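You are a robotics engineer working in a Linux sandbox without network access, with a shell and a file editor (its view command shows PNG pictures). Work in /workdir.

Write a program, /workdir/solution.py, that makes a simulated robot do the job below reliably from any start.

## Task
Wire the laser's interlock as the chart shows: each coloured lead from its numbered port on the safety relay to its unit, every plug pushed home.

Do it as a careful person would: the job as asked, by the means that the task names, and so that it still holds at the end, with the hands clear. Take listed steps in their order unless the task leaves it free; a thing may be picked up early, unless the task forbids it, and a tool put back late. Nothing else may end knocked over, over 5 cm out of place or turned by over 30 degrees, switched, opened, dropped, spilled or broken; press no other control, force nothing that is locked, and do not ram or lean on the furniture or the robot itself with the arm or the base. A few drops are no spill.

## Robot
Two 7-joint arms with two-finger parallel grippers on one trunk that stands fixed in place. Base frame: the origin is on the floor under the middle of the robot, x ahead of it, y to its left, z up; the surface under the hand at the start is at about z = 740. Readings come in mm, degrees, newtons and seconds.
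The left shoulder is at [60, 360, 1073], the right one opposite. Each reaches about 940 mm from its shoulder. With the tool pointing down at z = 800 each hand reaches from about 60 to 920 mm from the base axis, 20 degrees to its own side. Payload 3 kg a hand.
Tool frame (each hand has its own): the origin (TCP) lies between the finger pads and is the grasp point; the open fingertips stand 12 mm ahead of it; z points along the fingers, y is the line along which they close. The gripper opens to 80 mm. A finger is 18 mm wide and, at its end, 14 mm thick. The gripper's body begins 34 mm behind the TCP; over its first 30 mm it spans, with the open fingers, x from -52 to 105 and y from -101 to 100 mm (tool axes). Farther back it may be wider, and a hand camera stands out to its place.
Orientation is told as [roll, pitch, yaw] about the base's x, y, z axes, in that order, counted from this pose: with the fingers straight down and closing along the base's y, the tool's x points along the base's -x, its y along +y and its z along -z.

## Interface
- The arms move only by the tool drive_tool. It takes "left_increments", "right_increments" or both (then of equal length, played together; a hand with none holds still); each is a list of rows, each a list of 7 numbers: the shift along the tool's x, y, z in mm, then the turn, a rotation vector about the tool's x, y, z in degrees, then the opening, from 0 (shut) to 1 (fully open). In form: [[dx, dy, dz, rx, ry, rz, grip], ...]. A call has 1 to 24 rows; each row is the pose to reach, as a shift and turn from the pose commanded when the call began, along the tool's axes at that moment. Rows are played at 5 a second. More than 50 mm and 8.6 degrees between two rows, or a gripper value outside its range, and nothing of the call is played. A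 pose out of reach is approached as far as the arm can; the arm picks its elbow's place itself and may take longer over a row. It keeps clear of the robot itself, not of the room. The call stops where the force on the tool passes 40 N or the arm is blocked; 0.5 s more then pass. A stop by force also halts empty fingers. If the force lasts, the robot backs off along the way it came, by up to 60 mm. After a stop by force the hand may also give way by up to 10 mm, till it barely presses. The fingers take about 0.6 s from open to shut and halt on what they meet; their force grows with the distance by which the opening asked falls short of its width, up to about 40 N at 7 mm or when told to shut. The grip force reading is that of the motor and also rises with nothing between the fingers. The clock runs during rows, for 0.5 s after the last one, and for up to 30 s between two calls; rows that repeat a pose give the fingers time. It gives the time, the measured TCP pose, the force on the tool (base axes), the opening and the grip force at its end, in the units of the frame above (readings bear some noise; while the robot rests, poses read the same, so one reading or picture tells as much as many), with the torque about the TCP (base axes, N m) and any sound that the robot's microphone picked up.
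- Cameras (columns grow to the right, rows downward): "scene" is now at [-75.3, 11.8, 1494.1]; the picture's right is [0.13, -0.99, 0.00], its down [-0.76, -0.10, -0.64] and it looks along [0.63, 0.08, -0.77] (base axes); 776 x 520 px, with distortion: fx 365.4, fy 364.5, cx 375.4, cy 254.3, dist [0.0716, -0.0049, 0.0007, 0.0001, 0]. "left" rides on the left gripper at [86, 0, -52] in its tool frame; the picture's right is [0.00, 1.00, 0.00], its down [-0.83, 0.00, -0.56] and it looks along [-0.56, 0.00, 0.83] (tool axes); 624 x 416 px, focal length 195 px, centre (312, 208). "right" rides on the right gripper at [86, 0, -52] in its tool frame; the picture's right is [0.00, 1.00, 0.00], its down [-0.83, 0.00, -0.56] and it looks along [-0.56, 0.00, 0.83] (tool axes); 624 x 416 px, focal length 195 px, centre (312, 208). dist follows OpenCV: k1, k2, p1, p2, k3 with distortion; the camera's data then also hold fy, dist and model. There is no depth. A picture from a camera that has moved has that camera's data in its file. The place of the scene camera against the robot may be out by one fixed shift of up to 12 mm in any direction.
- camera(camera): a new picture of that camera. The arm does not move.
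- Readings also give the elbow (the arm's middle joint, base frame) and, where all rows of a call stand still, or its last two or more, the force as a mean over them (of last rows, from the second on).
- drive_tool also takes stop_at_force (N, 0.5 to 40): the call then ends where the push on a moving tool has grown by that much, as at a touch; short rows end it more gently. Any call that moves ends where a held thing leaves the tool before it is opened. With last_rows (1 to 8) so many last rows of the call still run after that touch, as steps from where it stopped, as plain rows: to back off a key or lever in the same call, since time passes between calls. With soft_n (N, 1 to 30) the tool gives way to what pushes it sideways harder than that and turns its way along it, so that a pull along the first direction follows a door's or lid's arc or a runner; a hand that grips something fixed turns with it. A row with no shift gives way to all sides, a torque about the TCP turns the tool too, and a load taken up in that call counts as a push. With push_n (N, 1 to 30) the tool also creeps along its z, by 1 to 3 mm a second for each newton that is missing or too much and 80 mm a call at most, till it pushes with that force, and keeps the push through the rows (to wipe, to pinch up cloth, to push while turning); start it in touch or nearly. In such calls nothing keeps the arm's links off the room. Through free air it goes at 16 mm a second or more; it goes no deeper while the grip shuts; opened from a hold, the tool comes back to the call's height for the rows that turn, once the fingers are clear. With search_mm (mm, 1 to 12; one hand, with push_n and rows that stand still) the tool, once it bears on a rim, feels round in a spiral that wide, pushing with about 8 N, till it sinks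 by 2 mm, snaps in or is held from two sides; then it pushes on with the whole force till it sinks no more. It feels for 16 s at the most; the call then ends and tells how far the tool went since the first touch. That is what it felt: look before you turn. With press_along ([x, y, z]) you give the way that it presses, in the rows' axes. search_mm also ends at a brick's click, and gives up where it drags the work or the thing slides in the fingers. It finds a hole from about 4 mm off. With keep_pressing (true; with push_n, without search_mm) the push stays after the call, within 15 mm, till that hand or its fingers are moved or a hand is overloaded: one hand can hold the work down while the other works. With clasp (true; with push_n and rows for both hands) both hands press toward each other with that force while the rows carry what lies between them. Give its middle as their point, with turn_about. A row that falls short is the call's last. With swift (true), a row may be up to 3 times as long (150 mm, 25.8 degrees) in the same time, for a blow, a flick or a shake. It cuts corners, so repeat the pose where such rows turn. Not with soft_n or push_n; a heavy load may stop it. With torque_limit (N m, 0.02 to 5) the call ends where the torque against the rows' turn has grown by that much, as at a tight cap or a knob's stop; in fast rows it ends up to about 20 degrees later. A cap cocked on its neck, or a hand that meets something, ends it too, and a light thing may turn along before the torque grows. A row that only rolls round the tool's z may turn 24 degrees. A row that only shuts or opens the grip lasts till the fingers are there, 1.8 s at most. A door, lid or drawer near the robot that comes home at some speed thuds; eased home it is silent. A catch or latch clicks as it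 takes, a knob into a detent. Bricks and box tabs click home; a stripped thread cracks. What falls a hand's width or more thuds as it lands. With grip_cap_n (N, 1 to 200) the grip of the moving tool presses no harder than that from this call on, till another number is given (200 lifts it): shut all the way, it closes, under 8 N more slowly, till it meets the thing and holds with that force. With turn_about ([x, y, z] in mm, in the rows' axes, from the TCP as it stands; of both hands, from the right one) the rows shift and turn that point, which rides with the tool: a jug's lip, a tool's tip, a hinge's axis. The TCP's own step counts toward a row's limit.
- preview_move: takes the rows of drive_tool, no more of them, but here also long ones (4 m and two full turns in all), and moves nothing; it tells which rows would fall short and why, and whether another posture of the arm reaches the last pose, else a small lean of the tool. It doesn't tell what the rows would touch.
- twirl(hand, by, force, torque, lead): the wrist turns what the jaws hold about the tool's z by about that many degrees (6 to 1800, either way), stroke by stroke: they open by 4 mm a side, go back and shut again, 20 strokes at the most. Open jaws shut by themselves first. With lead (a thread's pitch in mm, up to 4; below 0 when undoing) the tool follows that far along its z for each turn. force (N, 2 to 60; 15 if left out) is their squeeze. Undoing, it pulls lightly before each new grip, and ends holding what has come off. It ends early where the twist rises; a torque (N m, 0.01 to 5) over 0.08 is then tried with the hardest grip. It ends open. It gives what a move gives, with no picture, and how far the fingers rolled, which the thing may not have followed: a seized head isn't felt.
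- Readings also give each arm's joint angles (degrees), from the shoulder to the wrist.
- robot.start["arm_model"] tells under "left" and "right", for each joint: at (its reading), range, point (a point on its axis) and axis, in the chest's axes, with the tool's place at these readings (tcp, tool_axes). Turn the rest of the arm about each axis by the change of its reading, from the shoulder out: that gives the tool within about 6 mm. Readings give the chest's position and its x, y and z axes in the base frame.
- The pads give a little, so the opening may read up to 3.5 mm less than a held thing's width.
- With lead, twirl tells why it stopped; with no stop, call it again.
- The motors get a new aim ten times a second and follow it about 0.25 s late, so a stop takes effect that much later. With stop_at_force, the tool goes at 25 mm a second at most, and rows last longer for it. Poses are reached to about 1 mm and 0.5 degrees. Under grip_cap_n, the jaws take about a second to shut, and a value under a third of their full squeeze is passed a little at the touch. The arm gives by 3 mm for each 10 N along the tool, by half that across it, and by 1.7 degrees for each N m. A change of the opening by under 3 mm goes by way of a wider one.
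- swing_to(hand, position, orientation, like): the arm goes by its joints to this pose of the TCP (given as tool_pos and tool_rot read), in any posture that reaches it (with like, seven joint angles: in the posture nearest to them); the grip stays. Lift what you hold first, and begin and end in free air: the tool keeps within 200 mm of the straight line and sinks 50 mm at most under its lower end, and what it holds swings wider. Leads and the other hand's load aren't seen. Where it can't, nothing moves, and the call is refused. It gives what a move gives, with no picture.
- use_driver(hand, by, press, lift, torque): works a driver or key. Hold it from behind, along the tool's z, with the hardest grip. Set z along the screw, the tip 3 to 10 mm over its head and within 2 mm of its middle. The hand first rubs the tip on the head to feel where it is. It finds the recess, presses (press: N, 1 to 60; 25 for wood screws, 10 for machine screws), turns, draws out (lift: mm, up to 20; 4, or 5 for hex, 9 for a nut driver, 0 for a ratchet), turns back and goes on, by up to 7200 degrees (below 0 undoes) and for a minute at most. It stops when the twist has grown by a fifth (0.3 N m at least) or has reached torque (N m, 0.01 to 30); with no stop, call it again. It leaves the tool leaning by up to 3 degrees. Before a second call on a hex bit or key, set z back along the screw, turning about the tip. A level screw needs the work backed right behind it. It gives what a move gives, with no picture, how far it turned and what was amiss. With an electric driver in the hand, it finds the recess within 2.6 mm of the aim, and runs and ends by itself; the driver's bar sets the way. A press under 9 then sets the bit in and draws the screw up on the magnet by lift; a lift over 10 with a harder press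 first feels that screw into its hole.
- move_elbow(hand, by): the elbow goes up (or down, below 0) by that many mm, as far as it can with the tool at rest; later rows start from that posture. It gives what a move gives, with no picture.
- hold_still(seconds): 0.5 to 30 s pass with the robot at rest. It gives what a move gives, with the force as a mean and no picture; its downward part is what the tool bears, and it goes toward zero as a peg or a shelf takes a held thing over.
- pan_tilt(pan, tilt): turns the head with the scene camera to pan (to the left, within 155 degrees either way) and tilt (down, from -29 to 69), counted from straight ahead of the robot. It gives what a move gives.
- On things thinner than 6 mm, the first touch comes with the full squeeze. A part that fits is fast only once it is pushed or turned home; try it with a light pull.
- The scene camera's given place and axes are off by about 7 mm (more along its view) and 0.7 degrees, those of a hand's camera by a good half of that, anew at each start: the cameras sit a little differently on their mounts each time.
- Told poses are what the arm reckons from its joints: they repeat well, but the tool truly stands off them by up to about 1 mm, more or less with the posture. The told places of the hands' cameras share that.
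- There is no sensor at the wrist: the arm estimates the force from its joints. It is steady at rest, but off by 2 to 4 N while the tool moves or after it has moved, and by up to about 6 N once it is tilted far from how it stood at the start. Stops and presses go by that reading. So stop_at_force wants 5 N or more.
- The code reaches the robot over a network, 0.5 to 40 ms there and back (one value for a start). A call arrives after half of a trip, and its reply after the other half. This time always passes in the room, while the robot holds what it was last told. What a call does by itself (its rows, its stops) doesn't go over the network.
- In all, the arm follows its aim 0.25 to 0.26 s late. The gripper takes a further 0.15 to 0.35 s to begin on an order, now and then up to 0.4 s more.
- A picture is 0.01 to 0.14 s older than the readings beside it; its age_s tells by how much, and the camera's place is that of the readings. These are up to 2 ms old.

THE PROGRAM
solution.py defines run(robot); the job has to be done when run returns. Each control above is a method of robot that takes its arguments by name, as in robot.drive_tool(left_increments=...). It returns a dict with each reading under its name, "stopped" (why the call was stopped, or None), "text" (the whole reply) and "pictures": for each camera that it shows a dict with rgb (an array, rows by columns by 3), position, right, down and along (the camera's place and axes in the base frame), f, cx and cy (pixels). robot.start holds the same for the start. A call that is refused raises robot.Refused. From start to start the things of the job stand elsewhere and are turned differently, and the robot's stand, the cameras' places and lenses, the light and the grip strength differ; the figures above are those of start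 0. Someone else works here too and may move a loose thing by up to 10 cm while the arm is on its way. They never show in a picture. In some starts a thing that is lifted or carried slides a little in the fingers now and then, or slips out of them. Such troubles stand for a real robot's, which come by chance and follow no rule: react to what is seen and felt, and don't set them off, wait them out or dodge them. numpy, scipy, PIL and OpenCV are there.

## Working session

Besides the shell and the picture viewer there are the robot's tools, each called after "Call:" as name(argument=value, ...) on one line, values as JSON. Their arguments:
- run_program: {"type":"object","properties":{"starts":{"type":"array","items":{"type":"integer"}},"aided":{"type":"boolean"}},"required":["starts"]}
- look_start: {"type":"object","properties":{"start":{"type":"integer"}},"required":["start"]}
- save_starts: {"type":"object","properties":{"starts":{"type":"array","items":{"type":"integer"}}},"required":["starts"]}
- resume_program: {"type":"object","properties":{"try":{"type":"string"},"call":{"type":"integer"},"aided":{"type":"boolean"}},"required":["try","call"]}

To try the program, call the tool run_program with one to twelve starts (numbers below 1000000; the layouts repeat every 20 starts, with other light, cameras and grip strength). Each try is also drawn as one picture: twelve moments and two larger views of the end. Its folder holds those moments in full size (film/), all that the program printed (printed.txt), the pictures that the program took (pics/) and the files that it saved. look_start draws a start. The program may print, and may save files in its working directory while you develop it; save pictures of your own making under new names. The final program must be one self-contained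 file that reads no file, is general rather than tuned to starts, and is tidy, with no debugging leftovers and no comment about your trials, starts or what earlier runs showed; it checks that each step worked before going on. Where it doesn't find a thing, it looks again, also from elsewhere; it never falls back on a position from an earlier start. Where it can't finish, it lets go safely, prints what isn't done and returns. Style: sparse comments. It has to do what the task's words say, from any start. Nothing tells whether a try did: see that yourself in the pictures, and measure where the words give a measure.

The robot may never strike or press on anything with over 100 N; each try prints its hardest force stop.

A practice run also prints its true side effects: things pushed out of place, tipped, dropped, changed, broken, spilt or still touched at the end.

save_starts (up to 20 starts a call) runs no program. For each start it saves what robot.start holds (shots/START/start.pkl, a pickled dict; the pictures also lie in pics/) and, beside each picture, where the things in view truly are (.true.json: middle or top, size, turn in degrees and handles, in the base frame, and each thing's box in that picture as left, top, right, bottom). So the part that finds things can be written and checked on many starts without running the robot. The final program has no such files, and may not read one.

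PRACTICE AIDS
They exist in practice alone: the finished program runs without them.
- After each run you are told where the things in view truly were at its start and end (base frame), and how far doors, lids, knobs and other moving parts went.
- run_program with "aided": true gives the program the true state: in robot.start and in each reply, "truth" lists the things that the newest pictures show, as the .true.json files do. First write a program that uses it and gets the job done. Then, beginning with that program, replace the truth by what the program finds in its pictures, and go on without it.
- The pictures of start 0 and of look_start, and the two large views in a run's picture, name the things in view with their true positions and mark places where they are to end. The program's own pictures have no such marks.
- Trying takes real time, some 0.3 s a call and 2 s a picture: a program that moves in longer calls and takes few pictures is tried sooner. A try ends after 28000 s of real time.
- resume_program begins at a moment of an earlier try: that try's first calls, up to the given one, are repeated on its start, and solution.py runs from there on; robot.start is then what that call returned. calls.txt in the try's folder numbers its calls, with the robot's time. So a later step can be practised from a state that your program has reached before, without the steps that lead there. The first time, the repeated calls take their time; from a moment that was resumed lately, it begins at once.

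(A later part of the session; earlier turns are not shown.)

```bash
cd /workdir; cat src/50_job.py dev/dbg.py
```

```text
class Job:
    def __init__(self, robot):
        self.robot = robot
        self.hands = [Hand(robot, "left"), Hand(robot, "right")]
        self.panel, self.ends = None, {}
        self.seated, self.failures, self.parks = set(), [], Counter()

    def nearest_hand(self, pos, angles):
        return min(self.hands, key=lambda hand: hand.arm.stretch(np.asarray(pos, float), angles))

    def within_reach(self, hand, stations):
        """The stations, shifted toward the hand's own side as far as it takes."""
        for shift in np.arange(0, 500, 20) * np.sign(hand.rest[0][1]):
            moved = [(np.asarray(pos, float) + [0, shift, 0], angles) for pos, angles in stations]
            if max(hand.arm.stretch(pos, angles) for pos, angles in moved) < FULL_STRETCH - 20:
                return moved
        return stations

    def find_panel(self):
        for hand in self.hands:
            hand.park()
        relay = locate_relay(self.robot.camera(camera="scene")["pictures"]["scene"])
        station = ([relay[0] - 90, relay[1] - 50, BENCH + 260], LEVEL)
        hand = self.nearest_hand(*station)
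        hand.begin([([relay[0] - 230, relay[1] - 50, BENCH + 280], LEVEL), station])
        hand.move(*station)
        view = hand.look()
        views = [(self.hands.index(hand), view)]
        sockets, first = find_rings(view, relay)
        face, y = sockets[first + 2, :2]
        hand.move([face - 35, y - 40, BENCH + 290], (0, -45, 0))
        hand.look()
        for k in (views[0][0], 1 - views[0][0]):
            hand = self.hands[k]
            stations = self.within_reach(hand, [([face + dx, y + (110, -170)[k] + dy, BENCH + height], angles)
                                                for dx, dy, height, angles in CALIBRATION])
            hand.begin(stations)
            for station in stations[1:]:
                hand.move(*station)
                views.append((k, hand.look()))
            hand.move(*stations[0])
            hand.park()
        mounts, sockets, _ = adjust(views, sockets)
        for hand, mount in zip(self.hands, mounts):
            hand.mount = mount
        self.panel = Panel(dict(zip(["STOP", "KEY", 1, 2, 3, 4, 5, "DOOR", "BEACON", "SHUTTER"], sockets)))
        chart = {"green": (1, "DOOR"), "red": (2, "STOP"), "orange": (3, "BEACON"), "white": (4, "KEY"), "blue": (5, "SHUTTER")}
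        self.ends = {colour: sorted(ends, key=lambda end: -self.panel.sockets[end][1]) for colour, ends in chart.items()}

    def look(self, hand):
        return LeadView(hand.look(), hand.pos, hand.rot, self.panel)

    def survey(self):
        views = {}
        for hand in sorted(self.hands, key=lambda hand: abs(hand.pos[1] - self.panel.middle)):
            y = self.panel.middle + 290 * np.sign(hand.rest[0][1])
            stations = self.within_reach(hand, [([self.panel.standoff, y, BENCH + 240], (0, 5, 0)),
                                                ([self.panel.face - 105, y, BENCH + 205], (0, 12, 0))])
            hand.opening = 80.0
            hand.rise()
            hand.begin(stations)
            hand.move(*stations[1])
            views[hand.side] = self.look(hand)
        return Layout(list(views.values()), self.panel)

    def clear_for(self, hand):
        for other in self.hands:
            if other is not hand and np.linalg.norm(other.pos - other.rest[0]) > 20:
                other.park()

    def take(self, move, layout):
        """Grips a plug and returns how far behind its tip the fingers hold it."""
        hand, colour, stations = move.hand, move.colour, stations_of(self.panel, move)
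        self.clear_for(hand)
        hand.begin(stations)
        views = []
        for station in stations[1:3]:
            hand.move(*station)
            views.append(self.look(hand))
        pose, match = fit_plug(views, colour, move.pose, [0, 1, 2, 3, 4], (6.0, 2.5, 1.2))
        if match < 0.72 or np.linalg.norm(pose[:2] - move.pose[:2]) > 30:
            raise Trouble(f"the {colour} plug is not where it was")
        options = grips(self.panel, settled(pose), clutter(views, pose, layout.others(move.pose)))
        if not options or options[0].cost > move.grip.cost + 6:
            raise Trouble(f"no room for the fingers at the {colour} plug")
        grip = min(options, key=lambda option: option.cost + abs(wrap(option.angles[2] - move.grip.angles[2])) / 15)
        hand.opening = grip.opening
        hand.move(grip.pos + 55 * UP, grip.angles)
        close = self.look(hand)
        checked, match = fit_plug([close], colour, pose, [0, 1, 3])
        if match < 0.65 or np.linalg.norm(checked[:2] - pose[:2]) > 4:
            raise Trouble(f"the {colour} plug has moved")
        pose = settled(fit_plug(views + [close], colour, pose, [0, 1, 2, 3, 4], (1.2,))[0])
        goal = pose[:3] - grip.back * heading(pose[3], pose[4]) + GRIP_HEIGHT * UP
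        hand.move(goal + 19 * UP, grip.angles, step=20.0)
        hand.feel(goal, grip.angles, 3.5, 8)
        if hand.pos[2] > goal[2] + 2.5:
            raise Trouble(f"a finger met something beside the {colour} plug")
        hand.set_fingers(0.0)
        if not hand.holds_plug():
            raise Trouble(f"missed the {colour} plug")
        return GRIP_BACK + grip.back

    def carry(self, hand, route):
        for rows, legs in itertools.groupby(route, key=lambda leg: leg[2]):
            if rows:
                for pos, _, _ in legs:
                    hand.glide(pos, rows)
            else:
                hand.follow([leg[:2] for leg in legs], step=27.0)
            if not hand.holds_plug():
                raise Trouble("the plug slipped out of the fingers")

    def held_height(self, hand, colour, back):
        """Height of the held plug's axis against the TCP, from its upper outline between the pads."""
        lead = self.look(hand)
        pose = np.r_[hand.pos + [back - GRIP_BACK, 0, -GRIP_HEIGHT], 0, 0]
        for _ in range(2):
            crossing = lead.place + lead.rays * (pose[0] - lead.place[0]) / np.maximum(lead.rays[..., :1], 1e-3) - pose[:3]
            lead.open = (abs(crossing[..., 1]) < 6) & (crossing[..., 2] > 1.5)
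            pose, match = fit_plug([lead], colour, pose, [1, 2], (2.0, 0.7))
        return pose[2] - hand.pos[2], match

    def seat(self, hand, colour, end, back):
        socket = self.panel.sockets[end]
        height, match = self.held_height(hand, colour, back)
        if match < 0.8 or abs(height + GRIP_HEIGHT) > 7:
            raise Trouble(f"the {colour} plug sits badly in the fingers")
        mouth = socket - [back, 0, (height - GRIP_HEIGHT) / 2 if abs(height + GRIP_HEIGHT) < 1.5 else height]
        hand.move(mouth - [7, 0, 0], LEVEL)
        hand.feel(mouth + [SEATED_DEPTH + 5, 0, 0], LEVEL, 2.0, 8)
        if hand.pos[0] - mouth[0] < 3:
            hand.press(12, search_mm=4)
        if hand.pos[0] - mouth[0] < 3:
            raise Trouble(f"the {colour} plug did not find its socket")
        self.push_home(hand, end, mouth)

    def push_home(self, hand, end, mouth):
        for _ in range(2):
            hand.press(22)
            if hand.holds_plug() and (hand.pos[0] - mouth[0] > SEATED_DEPTH - 1.5 or "snap" in hand.reply["text"]):
                self.seated.add(end)
                hand.set_fingers(24.0)
                hand.follow([(hand.pos + [-4, 0, 25], LEVEL), (hand.pos + [-25, 0, 110], LEVEL)], step=25.0)
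                return
        raise Trouble(f"the plug at {end} did not go home")

    def put_down(self, hand):
        hand.feel([*hand.pos[:2], BENCH + BODY_RADIUS + GRIP_HEIGHT + 0.7], hand.angles, 4.0, 8)
        hand.set_fingers(26.0)
        hand.move(hand.pos + 70 * UP, step=25.0)

    def recover(self, hand, planner, move):
        """Lays down what the hand still holds, and takes it up out of the way."""
        try:
            if hand.holds_plug():
                if hand.pos[0] > self.panel.face - 50:
                    hand.move(hand.pos - [22, 0, 0], step=5.0)
                tied = [self.panel.sockets[end][1] for end in self.ends[move.colour] if end in self.seated]
                spots = planner.clear_spots(move.colour, (tied + [hand.pos[1]])[0], move.socket or planner.open[move.colour][0])
                spots = [spot for _, spot in spots if hand.reaches([(spot, LEVEL)])] + [planner.point(120, hand.pos[1], 45)]
                hand.follow([(hand.pos + [-15, 0, 35], hand.angles), (spots[0] + 45 * UP, LEVEL), (spots[0], LEVEL)], step=25.0)
                self.put_down(hand)
        except Trouble as trouble:
            print(trouble)
        hand.set_fingers(max(hand.opening, 24.0))
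        hand.rise()

    def perform(self, move, planner):
        hand = move.hand
        try:
            back = self.take(move, planner.layout)
            self.carry(hand, [(hand.pos + 25 * UP, hand.angles, 0)] + move.route[1:])
            if move.socket:
                self.seat(hand, move.colour, move.socket, back)
            else:
                self.parks[move.colour] += 1
                self.put_down(hand)
        except Trouble as trouble:
            print(trouble)
            self.failures.append((move.colour, move.pose[:2]))
            self.recover(hand, planner, move)

    def inspect(self, colours):
        """Looks down on these leads' sockets; returns how far each plug in them stands proud."""
        todo = sorted(((end, colour) for colour in colours for end in self.ends[colour]),
                      key=lambda item: -self.panel.sockets[item[0]][1])
        proud = {}
        while todo:
            group = [item for item in todo if self.panel.sockets[todo[0][0]][1] - self.panel.sockets[item[0]][1] < 200]
            todo = todo[len(group):]
            y = (self.panel.sockets[group[0][0]][1] + self.panel.sockets[group[-1][0]][1]) / 2
            station = ([self.panel.face - 20, y, BENCH + 165], (0, 0, 0))
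            hand = self.nearest_hand(*station)
            self.clear_for(hand)
            hand.opening = 80.0
            hand.rise()
            stations = self.within_reach(hand, [([self.panel.standoff, y, BENCH + 240], (0, 0, 0)), station])
            hand.begin(stations)
            hand.move(*stations[1])
            lead = self.look(hand)
            hand.move(*stations[0])
            for end, colour in group:
                home = self.panel.sockets[end] + [SEATED_DEPTH - GRIP_BACK, 0, 0]
                pose, match = fit_plug([lead], colour, [*home - [2, 0, 0], 0, 0], [0, 1], (3.0, 1.2))
                if match > 0.75 and abs(pose[1] - home[1]) < 3.5 and -4 < home[0] - pose[0] < SEATED_DEPTH:
                    proud[end] = home[0] - pose[0]
        return proud

    def wire(self):
        self.find_panel()
        for _ in range(22):
            if len(self.seated) == 2 * len(self.ends):
                break
            planner = Planner(self, self.survey())
            move = planner.best()
            if move is None:
                break
            self.perform(move, planner)
        print(self.inspect(COLOURS))


def run(robot):
    job = Job(robot)
    try:
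        job.wire()
    except Trouble as trouble:
        print(trouble)
    for hand in job.hands:
        hand.park()


import pickle as _pk, time as _time, traceback as _tb
LOG=[]; _f=open('dbg.txt','w'); _N=[0,0.0]
np.set_printoptions(precision=1,suppress=True,linewidth=220)
def dbg(*a): _f.write('%3d %4.0f '%tuple(_N)+' '.join(map(str,a))+'\n'); _f.flush()
_print=print
def print(*a): _print(*a); dbg('!!',*a)
def extra(r): return [l[:130] for l in r['text'].split('\n') if l and not l.startswith(('left_','right_','chest','head','time_s','left joints','right joints'))]
class _Robot:
    def __init__(s,r): s.r=r; s.start=r.start; s.Refused=r.Refused; s.last=None
    def __getattr__(s,n):
        def call(**k):
            try: r=getattr(s.r,n)(**k)
            except s.Refused as e: dbg('!! REFUSED',n,e); raise
            _N[0]+=1; _N[1]=r.get('time_s',_N[1]); s.last=r
            if n=='swing_to': dbg('   swing',k['hand'],np.array(k['position']),np.round(k['like']).astype(int),np.round(r[k['hand']+'_joint angles']).astype(int))
            return r
        return call
def _wrap(cls,name):
    def deco(f):
        old=getattr(cls,name); setattr(cls,name,lambda self,*a,**k:f(old,self,*a,**k))
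    return deco
JOB=[None]
def _rel(p):
    P=JOB[0] and JOB[0].panel
    return np.array(p[:3])-([P.face,P.sockets[3][1],BENCH] if P else 0)
@_wrap(Job,'__init__')
def _(old,self,robot): JOB[0]=self; old(self,robot)
@_wrap(Hand,'look')
def _(old,self):
    v=old(self); import sys
    fr=sys._getframe(2); names=[]
    while fr and len(names)<6: names.append(fr.f_code.co_name); fr=fr.f_back
    tag=[n for n in names if n not in('look','_','<lambda>')][0]; self.truth=self.robot.last.get('truth')
    LOG.append(dict(n=_N[0],tag=tag,side=self.side,mount=self.mount.copy(),pos=self.pos.copy(),angles=self.angles.copy(),gap=self.gap,truth=self.truth,seated=set(JOB[0].seated),colour=getattr(JOB[0],'_c',None)))
    return v
@_wrap(Hand,'play')
def _(old,self,poses,**o):
    r=old(self,poses,**o); e=extra(self.reply)
    if o or r or e or (self.opening==0 and len(poses)==4): dbg('   play',self.side[0],{k:v for k,v in o.items() if k!='press_along'},_rel(self.pos),'F',self.force,'gap',self.gap,e)
    return r
@_wrap(Planner,'best')
def _(old,self):
    t=_time.process_time(); m=old(self); L=self.layout
    dbg('SEE',{c:[tuple(int(x) for x in (*_rel(p)[:2],p[3])) for p in P] for c,P in L.plugs.items() if P},{c:o for c,o in self.over.items() if o},'parks',self.parks)
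    if m: dbg('MOVE',m.hand.side,m.colour,_rel(m.pose),round(m.pose[3]),'->',m.socket or _rel(m.route[-1][0]),'hoist %d'%_rel(m.route[4][0])[1] if any(l[2] for l in m.route) else '','grip %.1f'%m.grip.cost,'cpu %.1f'%(_time.process_time()-t)); self.job._c=m.colour
    return m
def _truth(hand,colour,near):
    T=[t for t in getattr(hand,'truth',None) or [] if t['name']==colour+' plug']
    if not T: return None
    t=min(T,key=lambda t:np.linalg.norm(np.array(t['centre'])-near)); a=wrap(t['yaw']+90)
    return np.array(t['centre'])-5*heading(a)-near,float(a),t['tilt']
_grips=grips
def grips(panel,pose,obs):
    g=_grips(panel,pose,obs); import sys
    if sys._getframe(1).f_code.co_name=='take' and g: dbg('   close',_rel(pose),pose[3:],'best %.1f'%g[0].cost,np.array(g[0].angles),g[0].opening,g[0].back,'truth',[_truth(h,JOB[0]._c,pose[:3]) for h in JOB[0].hands if abs(h.pos[1]-pose[1])<60 and h.pos[2]<900])
    return g
@_wrap(Job,'held_height')
def _(old,self,hand,colour,back):
    r=old(self,hand,colour,back); dbg('   held',np.round(r,2).tolist(),'back',back,'truth',_truth(hand,colour,hand.pos)); return r
@_wrap(Job,'find_panel')
def _(old,self):
    old(self); dbg('PANEL',round(self.panel.face,1),round(self.panel.sockets[3][1],1),self.hands[0].mount,self.hands[1].mount,self.ends)
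_run=run
def run(robot):
    try: _run(_Robot(robot))
    except Exception: dbg('!! CRASH',_tb.format_exc())
    finally: dbg('END',sorted(map(str,JOB[0].seated))); _pk.dump(dict(log=LOG,sockets=JOB[0].panel and JOB[0].panel.sockets),open('log.pkl','wb'))
```

```bash
cd /workdir; cat src/20_panel.py src/30_leads.py
```

```text
def yellow(rgb):
    hue, saturation, value = cv2.split(cv2.cvtColor(rgb.astype(np.uint8), cv2.COLOR_RGB2HSV))
    return (hue >= 20) & (hue <= 34) & (saturation > 120) & (value > 50)


def locate_relay(picture):
    """Rough middle of the relay's front edge, from the scene camera."""
    v, u = np.nonzero(ndimage.binary_opening(yellow(picture["rgb"]), np.ones((4, 4))))
    if len(u) < 300:
        return None
    matrix = np.array([[picture["f"], 0, picture["cx"]], [0, picture.get("fy", picture["f"]), picture["cy"]], [0, 0, 1]])
    pixels = np.stack([u, v], 1).astype(np.float32)[:, None] + 0.5
    flat = cv2.undistortPoints(pixels, matrix, np.array(picture.get("dist", np.zeros(5)), float))[:, 0]
    rays = np.c_[flat, np.ones(len(flat))] @ np.array([picture["right"], picture["down"], picture["along"]])
    x, y, _ = (picture["position"] + rays * (BENCH - picture["position"][2]) / rays[:, 2:]).T
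    front = np.percentile(x[x > 0], 2)
    y = y[abs(x - front - 10) < 25]
    middle = max(np.arange(-700, 700, 4), key=lambda c: np.sum(abs(y - c) < 100))
    return np.array([front, np.mean(np.percentile(y[abs(y - middle) < 115], [2, 98]))])


def ring_match(image, step):
    """Correlation with a socket's pale ring and dark hole; `step` is the image's mm a pixel."""
    half = int(9.5 / step)
    radius = np.hypot(*np.mgrid[-half - 6:half + 7, -half - 6:half + 7]) * step
    ring = np.clip((radius - 4.3) / step + 0.5, 0, 1) * np.clip((9.2 - radius) / step + 0.5, 0, 1)
    ring = ndimage.gaussian_filter(ring, 0.9 / step)[6:-6, 6:-6]
    inside = radius[6:-6, 6:-6] < 10.5
    ring = (ring - ring[inside].mean()) * inside
    image = image.astype(float)
    dot, total, squares = (cv2.filter2D(a, -1, b.astype(float))[half:-half, half:-half]
                           for a, b in ((image, ring), (image, inside), (image ** 2, inside)))
    return dot / np.linalg.norm(ring) / np.sqrt(squares - total ** 2 / inside.sum() + 4.0 * inside.sum())


def find_rings(view, relay):
    """The sockets in a view, left to right, and the index of port 1 among them."""
    xs = relay[0] + np.arange(-80.0, 60.0)
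    left = relay[1] + 500
    score = np.array([ring_match(view.sample(view.grey, grid([x, left + 9, BENCH + SOCKET_HEIGHT + 9], [0, -1, 0], -UP,
                                                             1018, 19)), 1.0)[0] for x in xs])
    wide = ndimage.maximum_filter(score, (5, 5))
    ports = sum(np.roll(wide, -int(k * PORT_PITCH), 1) for k in range(5)) / 5
    row, first = np.unravel_index(ports.argmax(), ports.shape)
    if ports[row, first] < 0.7:
        return None
    peaks = np.argwhere((score == ndimage.maximum_filter(score, (21, 25))) & (score > 0.65))
    peaks = sorted((p for p in peaks if abs(p[0] - row) < 9), key=lambda p: p[1])
    index = int(np.argmin([abs(p[1] - first) for p in peaks]))
    return np.array([[xs[i], left - j, BENCH + SOCKET_HEIGHT] for i, j in peaks]), index


def ring_pixel(view, socket, reach):
    step, span = 0.5, int(reach / 0.5)
    half = (19 + span) * step
    points = grid(socket + [0, -half, half], [0, step, 0], -step * UP, 39 + 2 * span, 39 + 2 * span)
    uv = view.project(points)
    if uv.min() < 0 or (uv > np.array(view.grey.shape[::-1]) - 1).any():
        return None
    score = ring_match(view.sample(view.grey, points), step)
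    i, j = np.unravel_index(score.argmax(), score.shape)
    if score[i, j] < 0.78 or min(i, j) == 0 or max(i, j) == 2 * span:
        return None
    down, across = ((a - c) / (2 * (a - 2 * b + c)) for a, b, c in (score[i - 1:i + 2, j], score[i, j - 1:j + 2]))
    return view.project(socket + step * np.array([0, j + across - span, span - i - down]))


def adjust(views, sockets):
    """Fits both cameras' mounts and the row of sockets to views (hand index, view) together."""
    count, middle = len(sockets), sockets[:, 1].mean()

    def row(p):
        y = p[15:15 + count]
        return np.c_[p[12] + p[13] * (y - middle) / 1000, y, np.full(count, p[14])]

    def misfit(p):
        shifts = p[15 + count:].reshape(-1, 3)
        parts = [p[:12] / np.tile([3, 3, 3, 0.35, 0.35, 0.35], 2), shifts.ravel() / 0.4]
        for (hand, view), (which, pixels), shift in zip(views, sightings, shifts):
            view.correct(p[6 * hand:6 * hand + 6])
            parts.append((view.project(row(p)[which] + shift) - pixels).ravel() / 0.3)
        return np.concatenate(parts)

    p = np.r_[np.zeros(12), sockets[:, 0].mean(), 0, sockets[0, 2], sockets[:, 1], np.zeros(3 * len(views))]
    for reach in (14, 8, 4):
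        sightings = []
        for hand, view in views:
            view.correct(p[6 * hand:6 * hand + 6])
            found = {k: ring_pixel(view, s, reach) for k, s in enumerate(row(p)) if np.linalg.norm(s - view.place) < 420}
            found = {k: uv for k, uv in found.items() if uv is not None}
            sightings.append((list(found), np.reshape(list(found.values()), (-1, 2))))
        p = least_squares(misfit, p, loss="cauchy").x
    misfit(p)
    seen = np.bincount([k for which, _ in sightings for k in which], minlength=count)
    return p[:12].reshape(2, 6), row(p), seen


class Panel:
    """The row of boxes; `sockets` maps port numbers and unit names to places."""

    def __init__(self, sockets):
        self.sockets = sockets
        places = np.array(list(sockets.values()))
        self.face = places[:, 0].mean()
        self.right, self.left = places[:, 1].min() - 36, places[:, 1].max() + 36
        self.middle = (self.left + self.right) / 2
        self.standoff = float(np.clip(500.0, self.face - 215, self.face - 130))

    def covers(self, y):
        return (y > self.right) & (y < self.left)

    def gap(self, pos, yaw):
        """How far a hand that grips at bench height stays from the boxes."""
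        outline = pos + HAND_OUTLINE @ [heading(yaw), heading(yaw + 90)]
        beside = np.maximum(self.right - outline[:, 1], outline[:, 1] - self.left)
        return np.maximum(self.face - outline[:, 0], beside).min()


def ramp(value, low, high):
    return np.clip((value - low) / (high - low), 0.0, 1.0)


def disc(radius):
    return np.hypot(*np.mgrid[-int(radius):int(radius) + 1, -int(radius):int(radius) + 1]) <= radius


def without_specks(mask, least):
    labels, _ = ndimage.label(mask, np.ones((3, 3)))
    return mask & (np.bincount(labels.ravel())[labels] >= least)


class LeadView:
    """A view sorted into the leads' colours; `open` leaves out the fingers and the boxes."""

    def __init__(self, view, hand_pos, hand_rot, panel):
        self.view, self.place, self.rays = view, view.place, view.rays()
        x, y, _ = np.moveaxis(self.place + self.rays * (BENCH - self.place[2]) / np.minimum(self.rays[..., 2:], -1e-3), 2, 0)
        at_face = self.place[1] + self.rays[..., 1] * (panel.face - self.place[0]) / np.maximum(self.rays[..., 0], 1e-3)
        boxes = (x > panel.face - 1) & (panel.covers(y) | panel.covers(at_face) | (x > panel.face + 70))
        fingers = view.project(hand_pos + hand_rot @ [12.0, 0.0, 15.0])[1] - 3
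        self.open = ~boxes & (np.indices(x.shape)[0] < fingers)
        bench = self.open & (x > panel.face - 230) & (x < panel.face) & (abs(y - self.place[1]) < 300)
        if bench.sum() < 2000:
            bench = self.open
        level = np.median(view.rgb[bench & (view.grey > 0.55 * np.percentile(view.grey[bench], 80))], 0)
        rgb = cv2.GaussianBlur(view.rgb / level, (0, 0), 0.5)
        red, green, blue = cv2.split(rgb)
        strength, hue = cv2.cartToPolar(red - (green + blue) / 2, (green - blue) * 0.866, angleInDegrees=True)
        coarse = np.where(self.open, rgb.mean(2), 1.0)[4::8, 4::8]
        light = cv2.resize(np.clip(ndimage.median_filter(coarse, 9), 0.85, 1.5), x.shape[::-1]).astype(np.float32)
        self.tints = {name: ramp(strength / light, 0.12 * full, 0.6 * full) * (abs(wrap(hue - middle)) < spread)
                      for name, (middle, spread, full) in HUES.items()}
        pale = rgb.min(2) / light * (strength < 0.35 * light)
        peak = ndimage.maximum_filter(cv2.GaussianBlur(pale, (0, 0), 1.5), 21)
        self.tints["white"] = ramp(pale, 1.12, np.maximum(0.4 + 0.62 * peak, 1.4))
        self.shade = rgb.mean(2)

    def sample(self, image, points):
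        return self.view.sample((image * self.open).astype(np.float32), points)


def plug_outline(place, rays, pose):
    """How far rays pass outside a plug's coloured part, and how far behind its tip; pose is x, y, z, yaw, rise."""
    axis = -heading(pose[3], pose[4])
    offset = place - pose[:3] + GRIP_BACK * axis
    ray_along, start = rays @ axis, offset @ axis
    flat, aside = rays - ray_along[:, None] * axis, offset - start * axis
    sine = np.linalg.norm(flat, axis=1) + 1e-9
    reach = -(flat @ aside) / sine ** 2
    miss = np.linalg.norm(aside + reach[:, None] * flat, axis=1)
    station, slope = start + reach * ray_along, ray_along / sine
    outside = np.full(len(rays), 99.0)
    for first, last, radius in PLUG_STEPS:
        beyond = abs(station - np.clip(station, first, last))
        edge = np.maximum(miss - radius, (beyond - abs(slope) * np.sqrt(np.maximum(radius ** 2 - miss ** 2, 0))) * sine)
        outside = np.minimum(outside, np.where(beyond > 0, edge, miss - radius))
    entry = station - slope * np.sqrt(np.maximum(BODY_RADIUS ** 2 - miss ** 2, 0))
    return np.maximum(outside, (PLUG_STEPS[0][0] - entry) * sine), station


def fit_plug(views, colour, pose, free, blurs=(2.5, 1.2)):
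    """Adjusts the `free` entries of a plug's pose to the views; also gives the match, 1 at best."""
    pose = np.array(pose, float)
    for blur in blurs:
        patches, covered, whole = [], 0, 1
        for lead in views:
            u, v = lead.view.project(pose[:3])
            half = 55 * lead.view.f / max((pose[:3] - lead.place) @ lead.view.axes[2], 30.0)
            skip = int(half / 70) + 1
            box = np.s_[max(int(v - half), 0):max(int(v + half), 0):skip, max(int(u - half), 0):max(int(u + half), 0):skip]
            rays, own = lead.rays[box].reshape(-1, 3), lead.tints[colour][box].ravel()
            hidden = sum(lead.tints[other][box].ravel() for other in HUES if other != colour) > 0.5
            outside, station = plug_outline(lead.place, rays, pose)
            near = (outside < 2 + 2 * blur) & (station < 56) & lead.open[box].ravel()
            keep = near & ~hidden
            covered, whole = covered + np.sum(near & hidden & (outside < 0)), whole + np.sum(near & (outside < 0))
            patches.append((lead.place, rays[keep], own[keep]))
        seen = np.concatenate([own for _, _, own in patches])
        if seen.sum() < 25:
            return pose, 0.0

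        def drawn(values):
            pose[free] = values
            return np.concatenate([0.5 - 0.5 * np.tanh(plug_outline(place, rays, pose)[0] / blur) for place, rays, _ in patches])

        start, scale = pose[free], np.array([1, 1, 1, 4, 4.0])[free]
        change = least_squares(lambda change: np.r_[drawn(start + (change - 1) * scale) - seen, (change - 1) * 0.05],
                               np.ones(len(free)), diff_step=1e-2, xtol=1e-3, ftol=1e-4, max_nfev=25).x
        model = drawn(start + (change - 1) * scale)
    if min(model.std(), seen.std()) < 0.05:
        return pose, 0.0
    return pose, float(np.corrcoef(model, seen)[0, 1]) - 0.4 * covered / whole


def settled(pose):
    """A plug found about flat on the bench is taken to lie exactly so."""
    flat = pose[2] < BENCH + BODY_RADIUS + 2.0 and abs(pose[4]) < 9
    return np.array([*pose[:2], BENCH + BODY_RADIUS if flat else max(pose[2], BENCH + BODY_RADIUS), pose[3], 0 if flat else pose[4]])


def find_plugs(lead, colour, cells):
    """Plugs of a colour that lie on the bench, as (pose, match)."""
    cells = cells + 5 * UP
    tint = lead.sample(lead.tints[colour], cells)
    thick = cv2.filter2D(tint, -1, disc(6.2 / CELL) / disc(6.2 / CELL).sum())
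    thick = cv2.GaussianBlur(thick, (0, 0), 1.0)
    peaks = np.argwhere((thick == ndimage.maximum_filter(thick, int(20 / CELL))) & (thick > 0.62))
    yaws = np.arange(-180, 180, 10)
    ways = np.array([heading(yaw) for yaw in yaws])[:, None]
    found = []
    for i, j in sorted(peaks, key=lambda p: -thick[tuple(p)])[:6]:
        behind, ahead = (lead.sample(lead.tints[colour], cells[i, j] + ways * np.array(steps)[:, None]).mean(1)
                         for steps in ([-12, -16, -20, -24, -28, -32], [13, 16, 19]))
        score = ndimage.gaussian_filter1d(behind - 0.7 * ahead, 0.8, mode="wrap")
        best = [k for k in np.argsort(-score) if score[k] >= max(score[k - 1], score[(k + 1) % 36], 0.5 * score.max())][:2]
        fits = [fit_plug([lead], colour, [*cells[i, j, :2], BENCH + BODY_RADIUS, yaws[k], 0], [0, 1, 3]) for k in best]
        found += sorted(fits, key=lambda fit: -fit[1])[:1]
    return [(np.r_[pose[:3], wrap(pose[3]), 0], match) for pose, match in found if match > 0.78]


def metal_points(pose):
    """Points on the outline of a plug's pin and collar, seen from above."""
    ahead, left = heading(pose[3]), heading(pose[3] + 90)
    return np.array([pose[:3] + (GRIP_BACK - back) * ahead + side * (4 if back < 12 else BODY_RADIUS) * left
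                     for back in range(0, 25, 3) for side in (-1, 0, 1)])


def clutter(views, pose, others):
    """Places (x, y) round a plug where a finger would meet something else."""
    cells = grid([pose[0] + 45, pose[1] + 45, 0], [0, -1, 0], [-1, 0, 0], 91, 91)
    heights = BENCH + np.array([3.0, 8.0, 14.0, 22.0] if len(views) > 1 else [3.0])
    taken = np.ones((len(heights), 91, 91), bool)
    for lead in views:
        anything = sum(lead.tints.values())
        for k, height in enumerate(heights):
            rays = (cells + height * UP - lead.place).reshape(-1, 3)
            outside, _ = plug_outline(lead.place, rays / np.linalg.norm(rays, axis=1, keepdims=True), pose)
            taken[k] &= (lead.sample(anything, cells + height * UP) > 0.5) & (outside.reshape(91, 91) > 2.5)
    points = cells[without_specks(taken.any(0), 14)]
    offsets = points - pose[:3]
    own = (abs(offsets @ heading(pose[3] + 90)) < 11) & (offsets @ heading(pose[3]) > 5)
    return np.vstack([points[~own]] + [metal_points(other) for other in others])[:, :2]


class Layout:
    """The bench from above: where each lead and its loose plugs lie."""

    def __init__(self, views, panel):
        self.views, self.panel = views, panel
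        self.cells = grid([panel.face + 70, panel.middle + 800, BENCH + 3], [0, -CELL, 0], [-CELL, 0, 0], 1060, 270)
        seen = np.array([lead.sample(lead.open, self.cells) > 0.99 for lead in views])
        apart = np.array([np.linalg.norm(self.cells - lead.place, axis=2) for lead in views])
        self.nearest = np.where(seen, apart, 9999).argmin(0)

        def mosaic(images):
            return np.choose(self.nearest, [lead.sample(image, self.cells) for lead, image in zip(views, images)])

        masks = {colour: mosaic([lead.tints[colour] for lead in views]) > 0.45 for colour in COLOURS}
        lit = ndimage.binary_opening(ndimage.binary_closing(mosaic([lead.shade for lead in views]) > 0.55, disc(4)), disc(8))
        self.bench = without_specks(ndimage.binary_fill_holes(lit), 5000)
        self.edge_room = ndimage.distance_transform_edt(self.bench | (self.cells[..., 0] > panel.face - 60)) * CELL
        self.plugs = {}
        for colour in COLOURS:
            found = [(pose, match - 0.1 * (self.at(self.nearest, pose) != k))
                     for k, lead in enumerate(views) for pose, match in find_plugs(lead, colour, self.cells)]
            self.plugs[colour] = []
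            for pose, _ in sorted(found, key=lambda fit: -fit[1]):
                if self.at(self.edge_room, pose) > 0 and all(np.linalg.norm(pose[:2] - other[:2]) > 13 for other in self.plugs[colour]):
                    self.plugs[colour].append(pose)
            del self.plugs[colour][2:]
        metal = np.zeros(self.bench.shape, bool)
        for pose in sum(self.plugs.values(), []):
            metal[self.index(metal_points(pose))] = True
        self.metal = ndimage.binary_dilation(metal, disc(2))
        masks["white"] &= ~ndimage.binary_dilation(self.metal, disc(2)) & (self.edge_room > 16)
        inside = ndimage.binary_dilation(self.bench, disc(6)) & (self.edge_room > 3)
        self.cables = {colour: without_specks(mask & inside, 30) for colour, mask in masks.items()}

    def index(self, points):
        steps = np.rint((self.cells[0, 0, :2] - np.asarray(points)[..., :2]) / CELL).astype(int)
        return tuple(np.moveaxis(np.clip(steps, 0, np.array(self.cells.shape[:2]) - 1), -1, 0))

    def at(self, image, points):
        return image[self.index(points)]

    def others(self, pose):
        return [other for other in sum(self.plugs.values(), []) if 12 < np.linalg.norm(other[:2] - pose[:2]) < 90]

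    def room(self, colours):
        """For each cell, the distance to the nearest lead of these colours."""
        taken = np.any([self.cables[colour] for colour in colours] + [np.zeros_like(self.bench)], 0)
        return ndimage.distance_transform_edt(~taken) * CELL if taken.any() else np.full(taken.shape, 999.0)

    def lies_under(self, colour, other):
        own = self.cables[colour]
        joined = own | (ndimage.binary_dilation(self.cables[other], disc(1)) & ndimage.binary_dilation(own, disc(4)))
        return len(np.unique(ndimage.label(joined, np.ones((3, 3)))[0][own])) < ndimage.label(own, np.ones((3, 3)))[1]
```

```bash
cd /workdir; cat src/40_plan.py; cat dev/off.py
```

```text
Grip = namedtuple("Grip", "cost pos angles opening back")
Leg = namedtuple("Leg", "side y near hands")
Move = namedtuple("Move", "colour hand pose grip route socket")


def grips(panel, pose, obstacles):
    """Ways to take a plug between the fingers, best first."""
    found = []
    for turn, back, opening in itertools.product((0, 10, -10, 20, -20, 30, -30), (1.5, 5.0, 9.0), (26.0, 21.0)):
        yaw, wide = wrap(pose[3] + turn), opening + 0.45 * abs(turn)
        pos = pose[:3] - back * heading(pose[3], pose[4]) + GRIP_HEIGHT * UP
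        ahead, aside = np.array([heading(yaw)[:2], heading(yaw + 90)[:2]]) @ (obstacles - pos[:2]).T
        room = np.max([abs(ahead - 1.5) - 9.5, 6 - abs(aside), abs(aside) - wide / 2 - 14], 0).min(initial=9.0)
        gap = panel.gap(pos, yaw)
        if gap > 3 and abs(yaw) < 160:
            cost = abs(turn) / 12 + (back - 1.5) / 5 + 0.7 * (opening < 26) + max(10 - gap, 0) / 5
            cost += max(6 - room, 0) / 2 + (9 - room) * (room < 0.5)
            found.append(Grip(cost, pos, (0.0, GRIP_PITCH, yaw), wide, back))
    return sorted(found, key=lambda grip: grip.cost)


def look_stations(panel, pose):
    x = min(pose[0] + 45, panel.face - 65)
    return [(np.array([x, pose[1] + side, BENCH + 125]), (0, 0, 0)) for side in (45, -45)]


def stations_of(panel, move):
    ready = (np.array([panel.standoff, move.pose[1], BENCH + 240]), (0, 0, 0))
    above = (move.grip.pos + 60 * UP, move.grip.angles)
    last = move.route[-1][0]
    return ([ready, *look_stations(panel, move.pose), above, (move.grip.pos, move.grip.angles)]
            + [(pos, angles) for pos, angles, _ in move.route]
            + [(last + ([27, 0, 0] if move.socket else [0, 0, -28]), move.route[-1][1]), (last + 100 * UP, move.route[-1][1])])


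class Planner:
    """Chooses the next plug to move, the hand for it and its way."""

    def __init__(self, job, layout):
        self.job, self.layout, self.panel = job, layout, job.panel
        self.open = {colour: [end for end in ends if end not in job.seated] for colour, ends in job.ends.items()}
        self.grips = {}
        self.rooms = {colour: layout.room(set(COLOURS) - {colour}) for colour in COLOURS if self.open[colour]}
        self.spans = {colour: (self.panel.sockets[right][1] - 20, self.panel.sockets[left][1] + 20)
                      for colour, (left, right) in job.ends.items()}
        self.over = {colour: [other for other in COLOURS if other != colour and layout.lies_under(colour, other)]
                     for colour in self.rooms}
        self.servers = {end: self.hands_at(15, socket[1]) for end, socket in self.panel.sockets.items()}
        self.legs = {colour: tuple(self.leg(colour, pose) for pose in layout.plugs[colour] if not self.shut_in(colour, pose))
                     for colour, ends in self.open.items() if len(ends) == 2}
        self.legs = {colour: legs for colour, legs in self.legs.items() if legs}
        self.parks = self.parks_needed(self.legs, None, 2)

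    @functools.cache
    def hands_at(self, depth, y, yaw=0):
        stations = [(self.point(depth, y, 16), (0, GRIP_PITCH, yaw)), (self.point(85, y, 440), LEVEL)]
        return frozenset(hand for hand in self.job.hands if hand.reaches(stations))

    def starters(self, colour, side):
        """The hands that can seat a lead's first plug when the rest of the lead lies to that side."""
        end = self.job.ends[colour][side > 0]
        return self.servers[end] & self.hands_at(85, self.panel.sockets[end][1] + 25 * side)

    def far_end(self, colour, pose):
        """Where the rest of a plug's lead lies, and on which side of the plug (1 for left)."""
        rest = [other[:3] for other in self.layout.plugs[colour] if other is not pose]
        cable = self.layout.cells[self.layout.cables[colour]]
        far = rest[0] if rest else cable.mean(0) if len(cable) else pose[:3]
        return far, 1 if (far - pose[:3]) @ heading(pose[3] + 90) > 0 else -1

    def leg(self, colour, pose):
        depth = self.panel.face - pose[0]
        hands = self.hands_at(depth, pose[1], pose[3]) if any(grip.cost < 8 for grip in self.grip_of(colour, pose)) else frozenset()
        return Leg(self.far_end(colour, pose)[1], pose[1], depth < LOOP_DEPTH, hands)

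    def parked_legs(self, y, side):
        return Leg(side, y, True, self.hands_at(105, y)), Leg(-side, y + 145 * side, True, self.hands_at(170, y + 145 * side))

    def shut_in(self, colour, pose):
        """Whether a plug lies within the loop of a wired lead that passes over its cable."""
        return self.panel.face - pose[0] < LOOP_DEPTH and any(
            not self.open[other] and self.spans[other][0] < pose[1] < self.spans[other][1] for other in self.over[colour])

    def after_wiring(self, legs, colour):
        low, high = self.spans[colour]
        return {other: tuple(leg for leg in own if not (leg.near and low < leg.y < high))
                for other, own in legs.items() if other != colour}

    def workable(self, legs, unmoved, parks):
        """Whether the loose leads can be wired top first, each by a plug in the open, with so many laid aside."""
        if not all(legs.values()):
            return False
        free = {colour: own for colour, own in legs.items() if colour not in unmoved or not self.beneath(colour) & unmoved}
        for colour, own in free.items():
            if any(leg.hands & self.starters(colour, leg.side) for leg in own) \
                    and self.workable(self.after_wiring(legs, colour), unmoved - {colour}, parks):
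                return True
        for colour, own in free.items() if parks else ():
            taken = [leg.y for other in legs if other != colour for leg in legs[other]]
            spots = max([self.panel.left - 90] + taken) + 135, min([self.panel.right + 90] + taken) - 135
            for leg, middle in itertools.product(own, spots):
                y = round(middle) - 72 * leg.side
                if leg.hands & self.hands_at(105, y) & self.hands_at(85, y + 100 * leg.side) \
                        and self.workable({**legs, colour: self.parked_legs(y, leg.side)}, unmoved - {colour}, parks - 1):
                    return True
        return not legs

    def beneath(self, colour):
        return {other for other in self.over[colour] if self.open[other] and colour not in self.over[other]}

    def parks_needed(self, legs, moved, most):
        if not all(legs.values()):
            return most + 2
        unmoved = set(self.legs) - {moved}
        return next((parks for parks in range(most + 1) if self.workable(legs, unmoved, parks)), most + 1)

    def point(self, depth, y, height):
        return np.array([self.panel.face - depth, y, BENCH + height])

    def lift(self, grip, y):
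        back = np.array([min(grip.pos[0], self.panel.face - 100), y, BENCH + 88])
        return [(grip.pos + 25 * UP, grip.angles, 0), (back, LEVEL, 0)]

    def hoist(self, lift_y, land_y, y):
        """Lifts the whole lead clear, and lays its far plug on the bench on the way down."""
        return [
            (self.point(95, lift_y, 355), LEVEL, 0), (self.point(95, lift_y, 440), LEVEL, 14),
            (self.point(85, land_y, 440), LEVEL, int(np.clip(8 + abs(land_y - lift_y) / 22, 10, 24))),
            (self.point(85, land_y, 390), LEVEL, 6), (self.point(140, land_y, 310), LEVEL, 0), (self.point(105, y, 90), LEVEL, 0)]

    def approach(self, end):
        socket = self.panel.sockets[end]
        return [(socket + [-64, 0, 45], LEVEL, 0), (socket + [-45, 0, GRIP_HEIGHT], LEVEL, 0)]

    def landing_cost(self, colour, land_y, side):
        line = self.point(170, land_y + 45 * side, 0) + np.arange(-35, 36, 7)[:, None] * heading(40 * side)
        room = np.minimum(self.layout.at(self.rooms[colour], line), self.layout.at(self.layout.edge_room, line))
        return max(45 - room.min(), 0) / 12

    def grip_of(self, colour, pose):
        if tuple(pose) not in self.grips:
            lead = self.layout.views[self.layout.at(self.layout.nearest, pose)]
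            self.grips[tuple(pose)] = grips(self.panel, pose, clutter([lead], pose, self.layout.others(pose)))
        return self.grips[tuple(pose)]

    def first_moves(self, colour, pose):
        far, side = self.far_end(colour, pose)
        second, first = self.job.ends[colour][::side]
        y = self.panel.sockets[first][1]
        base = UNDER * (len(self.beneath(colour)) + 1.5 * self.shut_in(colour, pose))
        left = self.after_wiring(self.legs, colour)
        covered = sum(len(self.legs[other]) - len(own) for other, own in left.items())
        wired = base + COVER * covered + PARK * self.parks_needed(left, colour, 2)
        for other in self.layout.plugs[colour]:
            if other is not pose and 70 < side * (other[1] - y) < 220 and abs(pose[1] - y) < 130 and abs(other[3]) < 50 \
                    and 70 < self.panel.face - other[0] < 200 and self.leg(colour, other).hands & self.servers[second] \
                    and any(grip.cost < 1 for grip in self.grip_of(colour, other)):
                yield wired, (pose[1] + y) / 2, self.approach(first), first
        for offset in (100, 80, 120, 60, 140, 40, 20):
            land_y = y + side * offset
            stuck = not self.hands_at(170, land_y + 45 * side, 40 * side) & self.servers[second]
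            cost = wired + 1 + abs(offset - 100) / 50 + self.landing_cost(colour, land_y, side) + PARK * stuck
            yield cost, pose[1], self.hoist(far[1], land_y, y) + self.approach(first), first
        apart = self.layout.room(other for other in COLOURS if other != colour and self.open[other])
        for spot in round(self.panel.middle) + np.arange(-760, 761, 20):
            room = self.layout.at(apart, grid(self.point(70, spot - 15 * side, 0), [0, 10 * side, 0], [-10, 0, 0], 20, 15)).min()
            if room > 15 and abs(spot - pose[1]) > 30 and self.leg(colour, pose).hands & self.hands_at(105, spot):
                helps = self.parks_needed({**self.legs, colour: self.parked_legs(spot, side)}, colour, self.parks - 1) < self.parks
                cost = base + 1 + PARK * (self.parks + (0 if helps else 3.5) + self.job.parks[colour] / 2)
                cost += max(55 - room, 0) / 20 + abs(spot - pose[1]) / 400 + self.landing_cost(colour, spot + 100 * side, side)
                for depth in (105, 165):
                    room = self.spot_room(colour, depth, spot)
                    if room > 12:
                        yield (cost + max(30 - room, 0) / 6 + 2 * (depth > 105), pose[1],
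                               self.hoist(far[1], spot + 100 * side, spot) + [(self.point(depth, spot, 45), LEVEL, 0)], None)

    def spot_room(self, colour, depth, y):
        area = grid(self.point(depth - 35, y + 10, 0), [0, -10, 0], [-10, 0, 0], 3, 7)
        return min(self.layout.at(self.rooms[colour], area).min(), self.layout.at(self.layout.edge_room, area).min() - 20)

    def clear_spots(self, colour, anchor, end):
        """Places, best first, to lay down a plug whose lead is tied near `anchor`."""
        spots = []
        for depth, y in itertools.product(range(105, 200, 15), anchor + np.arange(-220, 221, 20)):
            room = self.spot_room(colour, depth, y)
            if 110 < np.hypot(depth - 25, y - anchor) < 250 and room > 0:
                stuck = not self.hands_at(depth, y) & self.servers[end]
                spots.append((max(30 - room, 0) / 6 + abs(y - self.panel.sockets[end][1]) / 200 + 2 * PARK * stuck, depth, y))
        return [(cost, self.point(depth, y, 45)) for cost, depth, y in sorted(spots)]

    def second_moves(self, colour, pose):
        end = self.open[colour][0]
        yield -FINISH, 0.7 * pose[1] + 0.3 * self.panel.sockets[end][1], self.approach(end), end
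        anchor = next(self.panel.sockets[other][1] for other in self.job.ends[colour] if other != end)
        for cost, spot in self.clear_spots(colour, anchor, end)[:40]:
            yield PARK * (2 + self.job.parks[colour]) - FINISH + cost, spot[1], [(spot, LEVEL, 0)], None

    def best(self):
        options = []
        for colour, ends in self.open.items():
            for pose in self.layout.plugs[colour][:len(ends)]:
                failed = sum(colour == other and np.linalg.norm(place - pose[:2]) < 15 for other, place in self.job.failures)
                by_yaw = {grip.angles[2]: grip for grip in self.grip_of(colour, pose)[::-1]}
                moves = (self.first_moves if len(ends) == 2 else self.second_moves)(colour, pose)
                for (cost, y, route, end), grip, hand in itertools.product(
                        moves, sorted(by_yaw.values(), key=lambda grip: grip.cost)[:3], self.job.hands):
                    options.append((cost + grip.cost + 5 * failed, Move(colour, hand, pose, grip, self.lift(grip, y) + route, end)))
        best, tried = (np.inf, None), 0
        for cost, move in sorted(options, key=lambda option: option[0]):
            if cost + 1.0 > best[0] or tried > (15 if best[1] else 120):
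                break
            stations = stations_of(self.panel, move)
            if move.hand.reaches(stations):
                tried += 1
                total = cost + move.hand.arm.best_posture(stations)[0] / 3
                best = (total, move) if total < best[0] else best
        return best[1]
import pickle,glob,os,sys,time
for f in sorted(glob.glob('/workdir/src/*.py')): exec(open(f).read())
np.set_printoptions(precision=1,suppress=True,linewidth=200)
def tplugs(truth):
    return [(t['name'].split()[0],np.array(t['centre'],float),wrap(t['yaw']+90),t['tilt']) for t in truth if t['name'].endswith('plug')]
NAMES=['STOP','KEY',1,2,3,4,5,'DOOR','BEACON','SHUTTER']; OFFS=[265,170,74,37,0,-37,-74,-170,-265,-360]
def mkpanel(xf,y3): return Panel({n:np.array([xf,y3+o,780.]) for n,o in zip(NAMES,OFFS)})
BGR={'red':(0,0,255),'orange':(0,150,255),'green':(0,200,0),'blue':(255,80,0),'white':(255,255,255)}
def draw(lay,truth=()):
    im=np.zeros(lay.bench.shape+(3,),np.uint8); im[lay.bench]=70; im[lay.metal]=130
    for c in COLOURS: im[lay.cables[c]]=BGR[c]
    for c in COLOURS:
        for p in lay.plugs[c]:
            a,b=(np.array(lay.index(q))[::-1] for q in (p[:3]-15*heading(p[3]),p[:3]+33*heading(p[3])))
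            cv2.line(im,tuple(map(int,a)),tuple(map(int,b)),(255,0,255),1)
    return im
```

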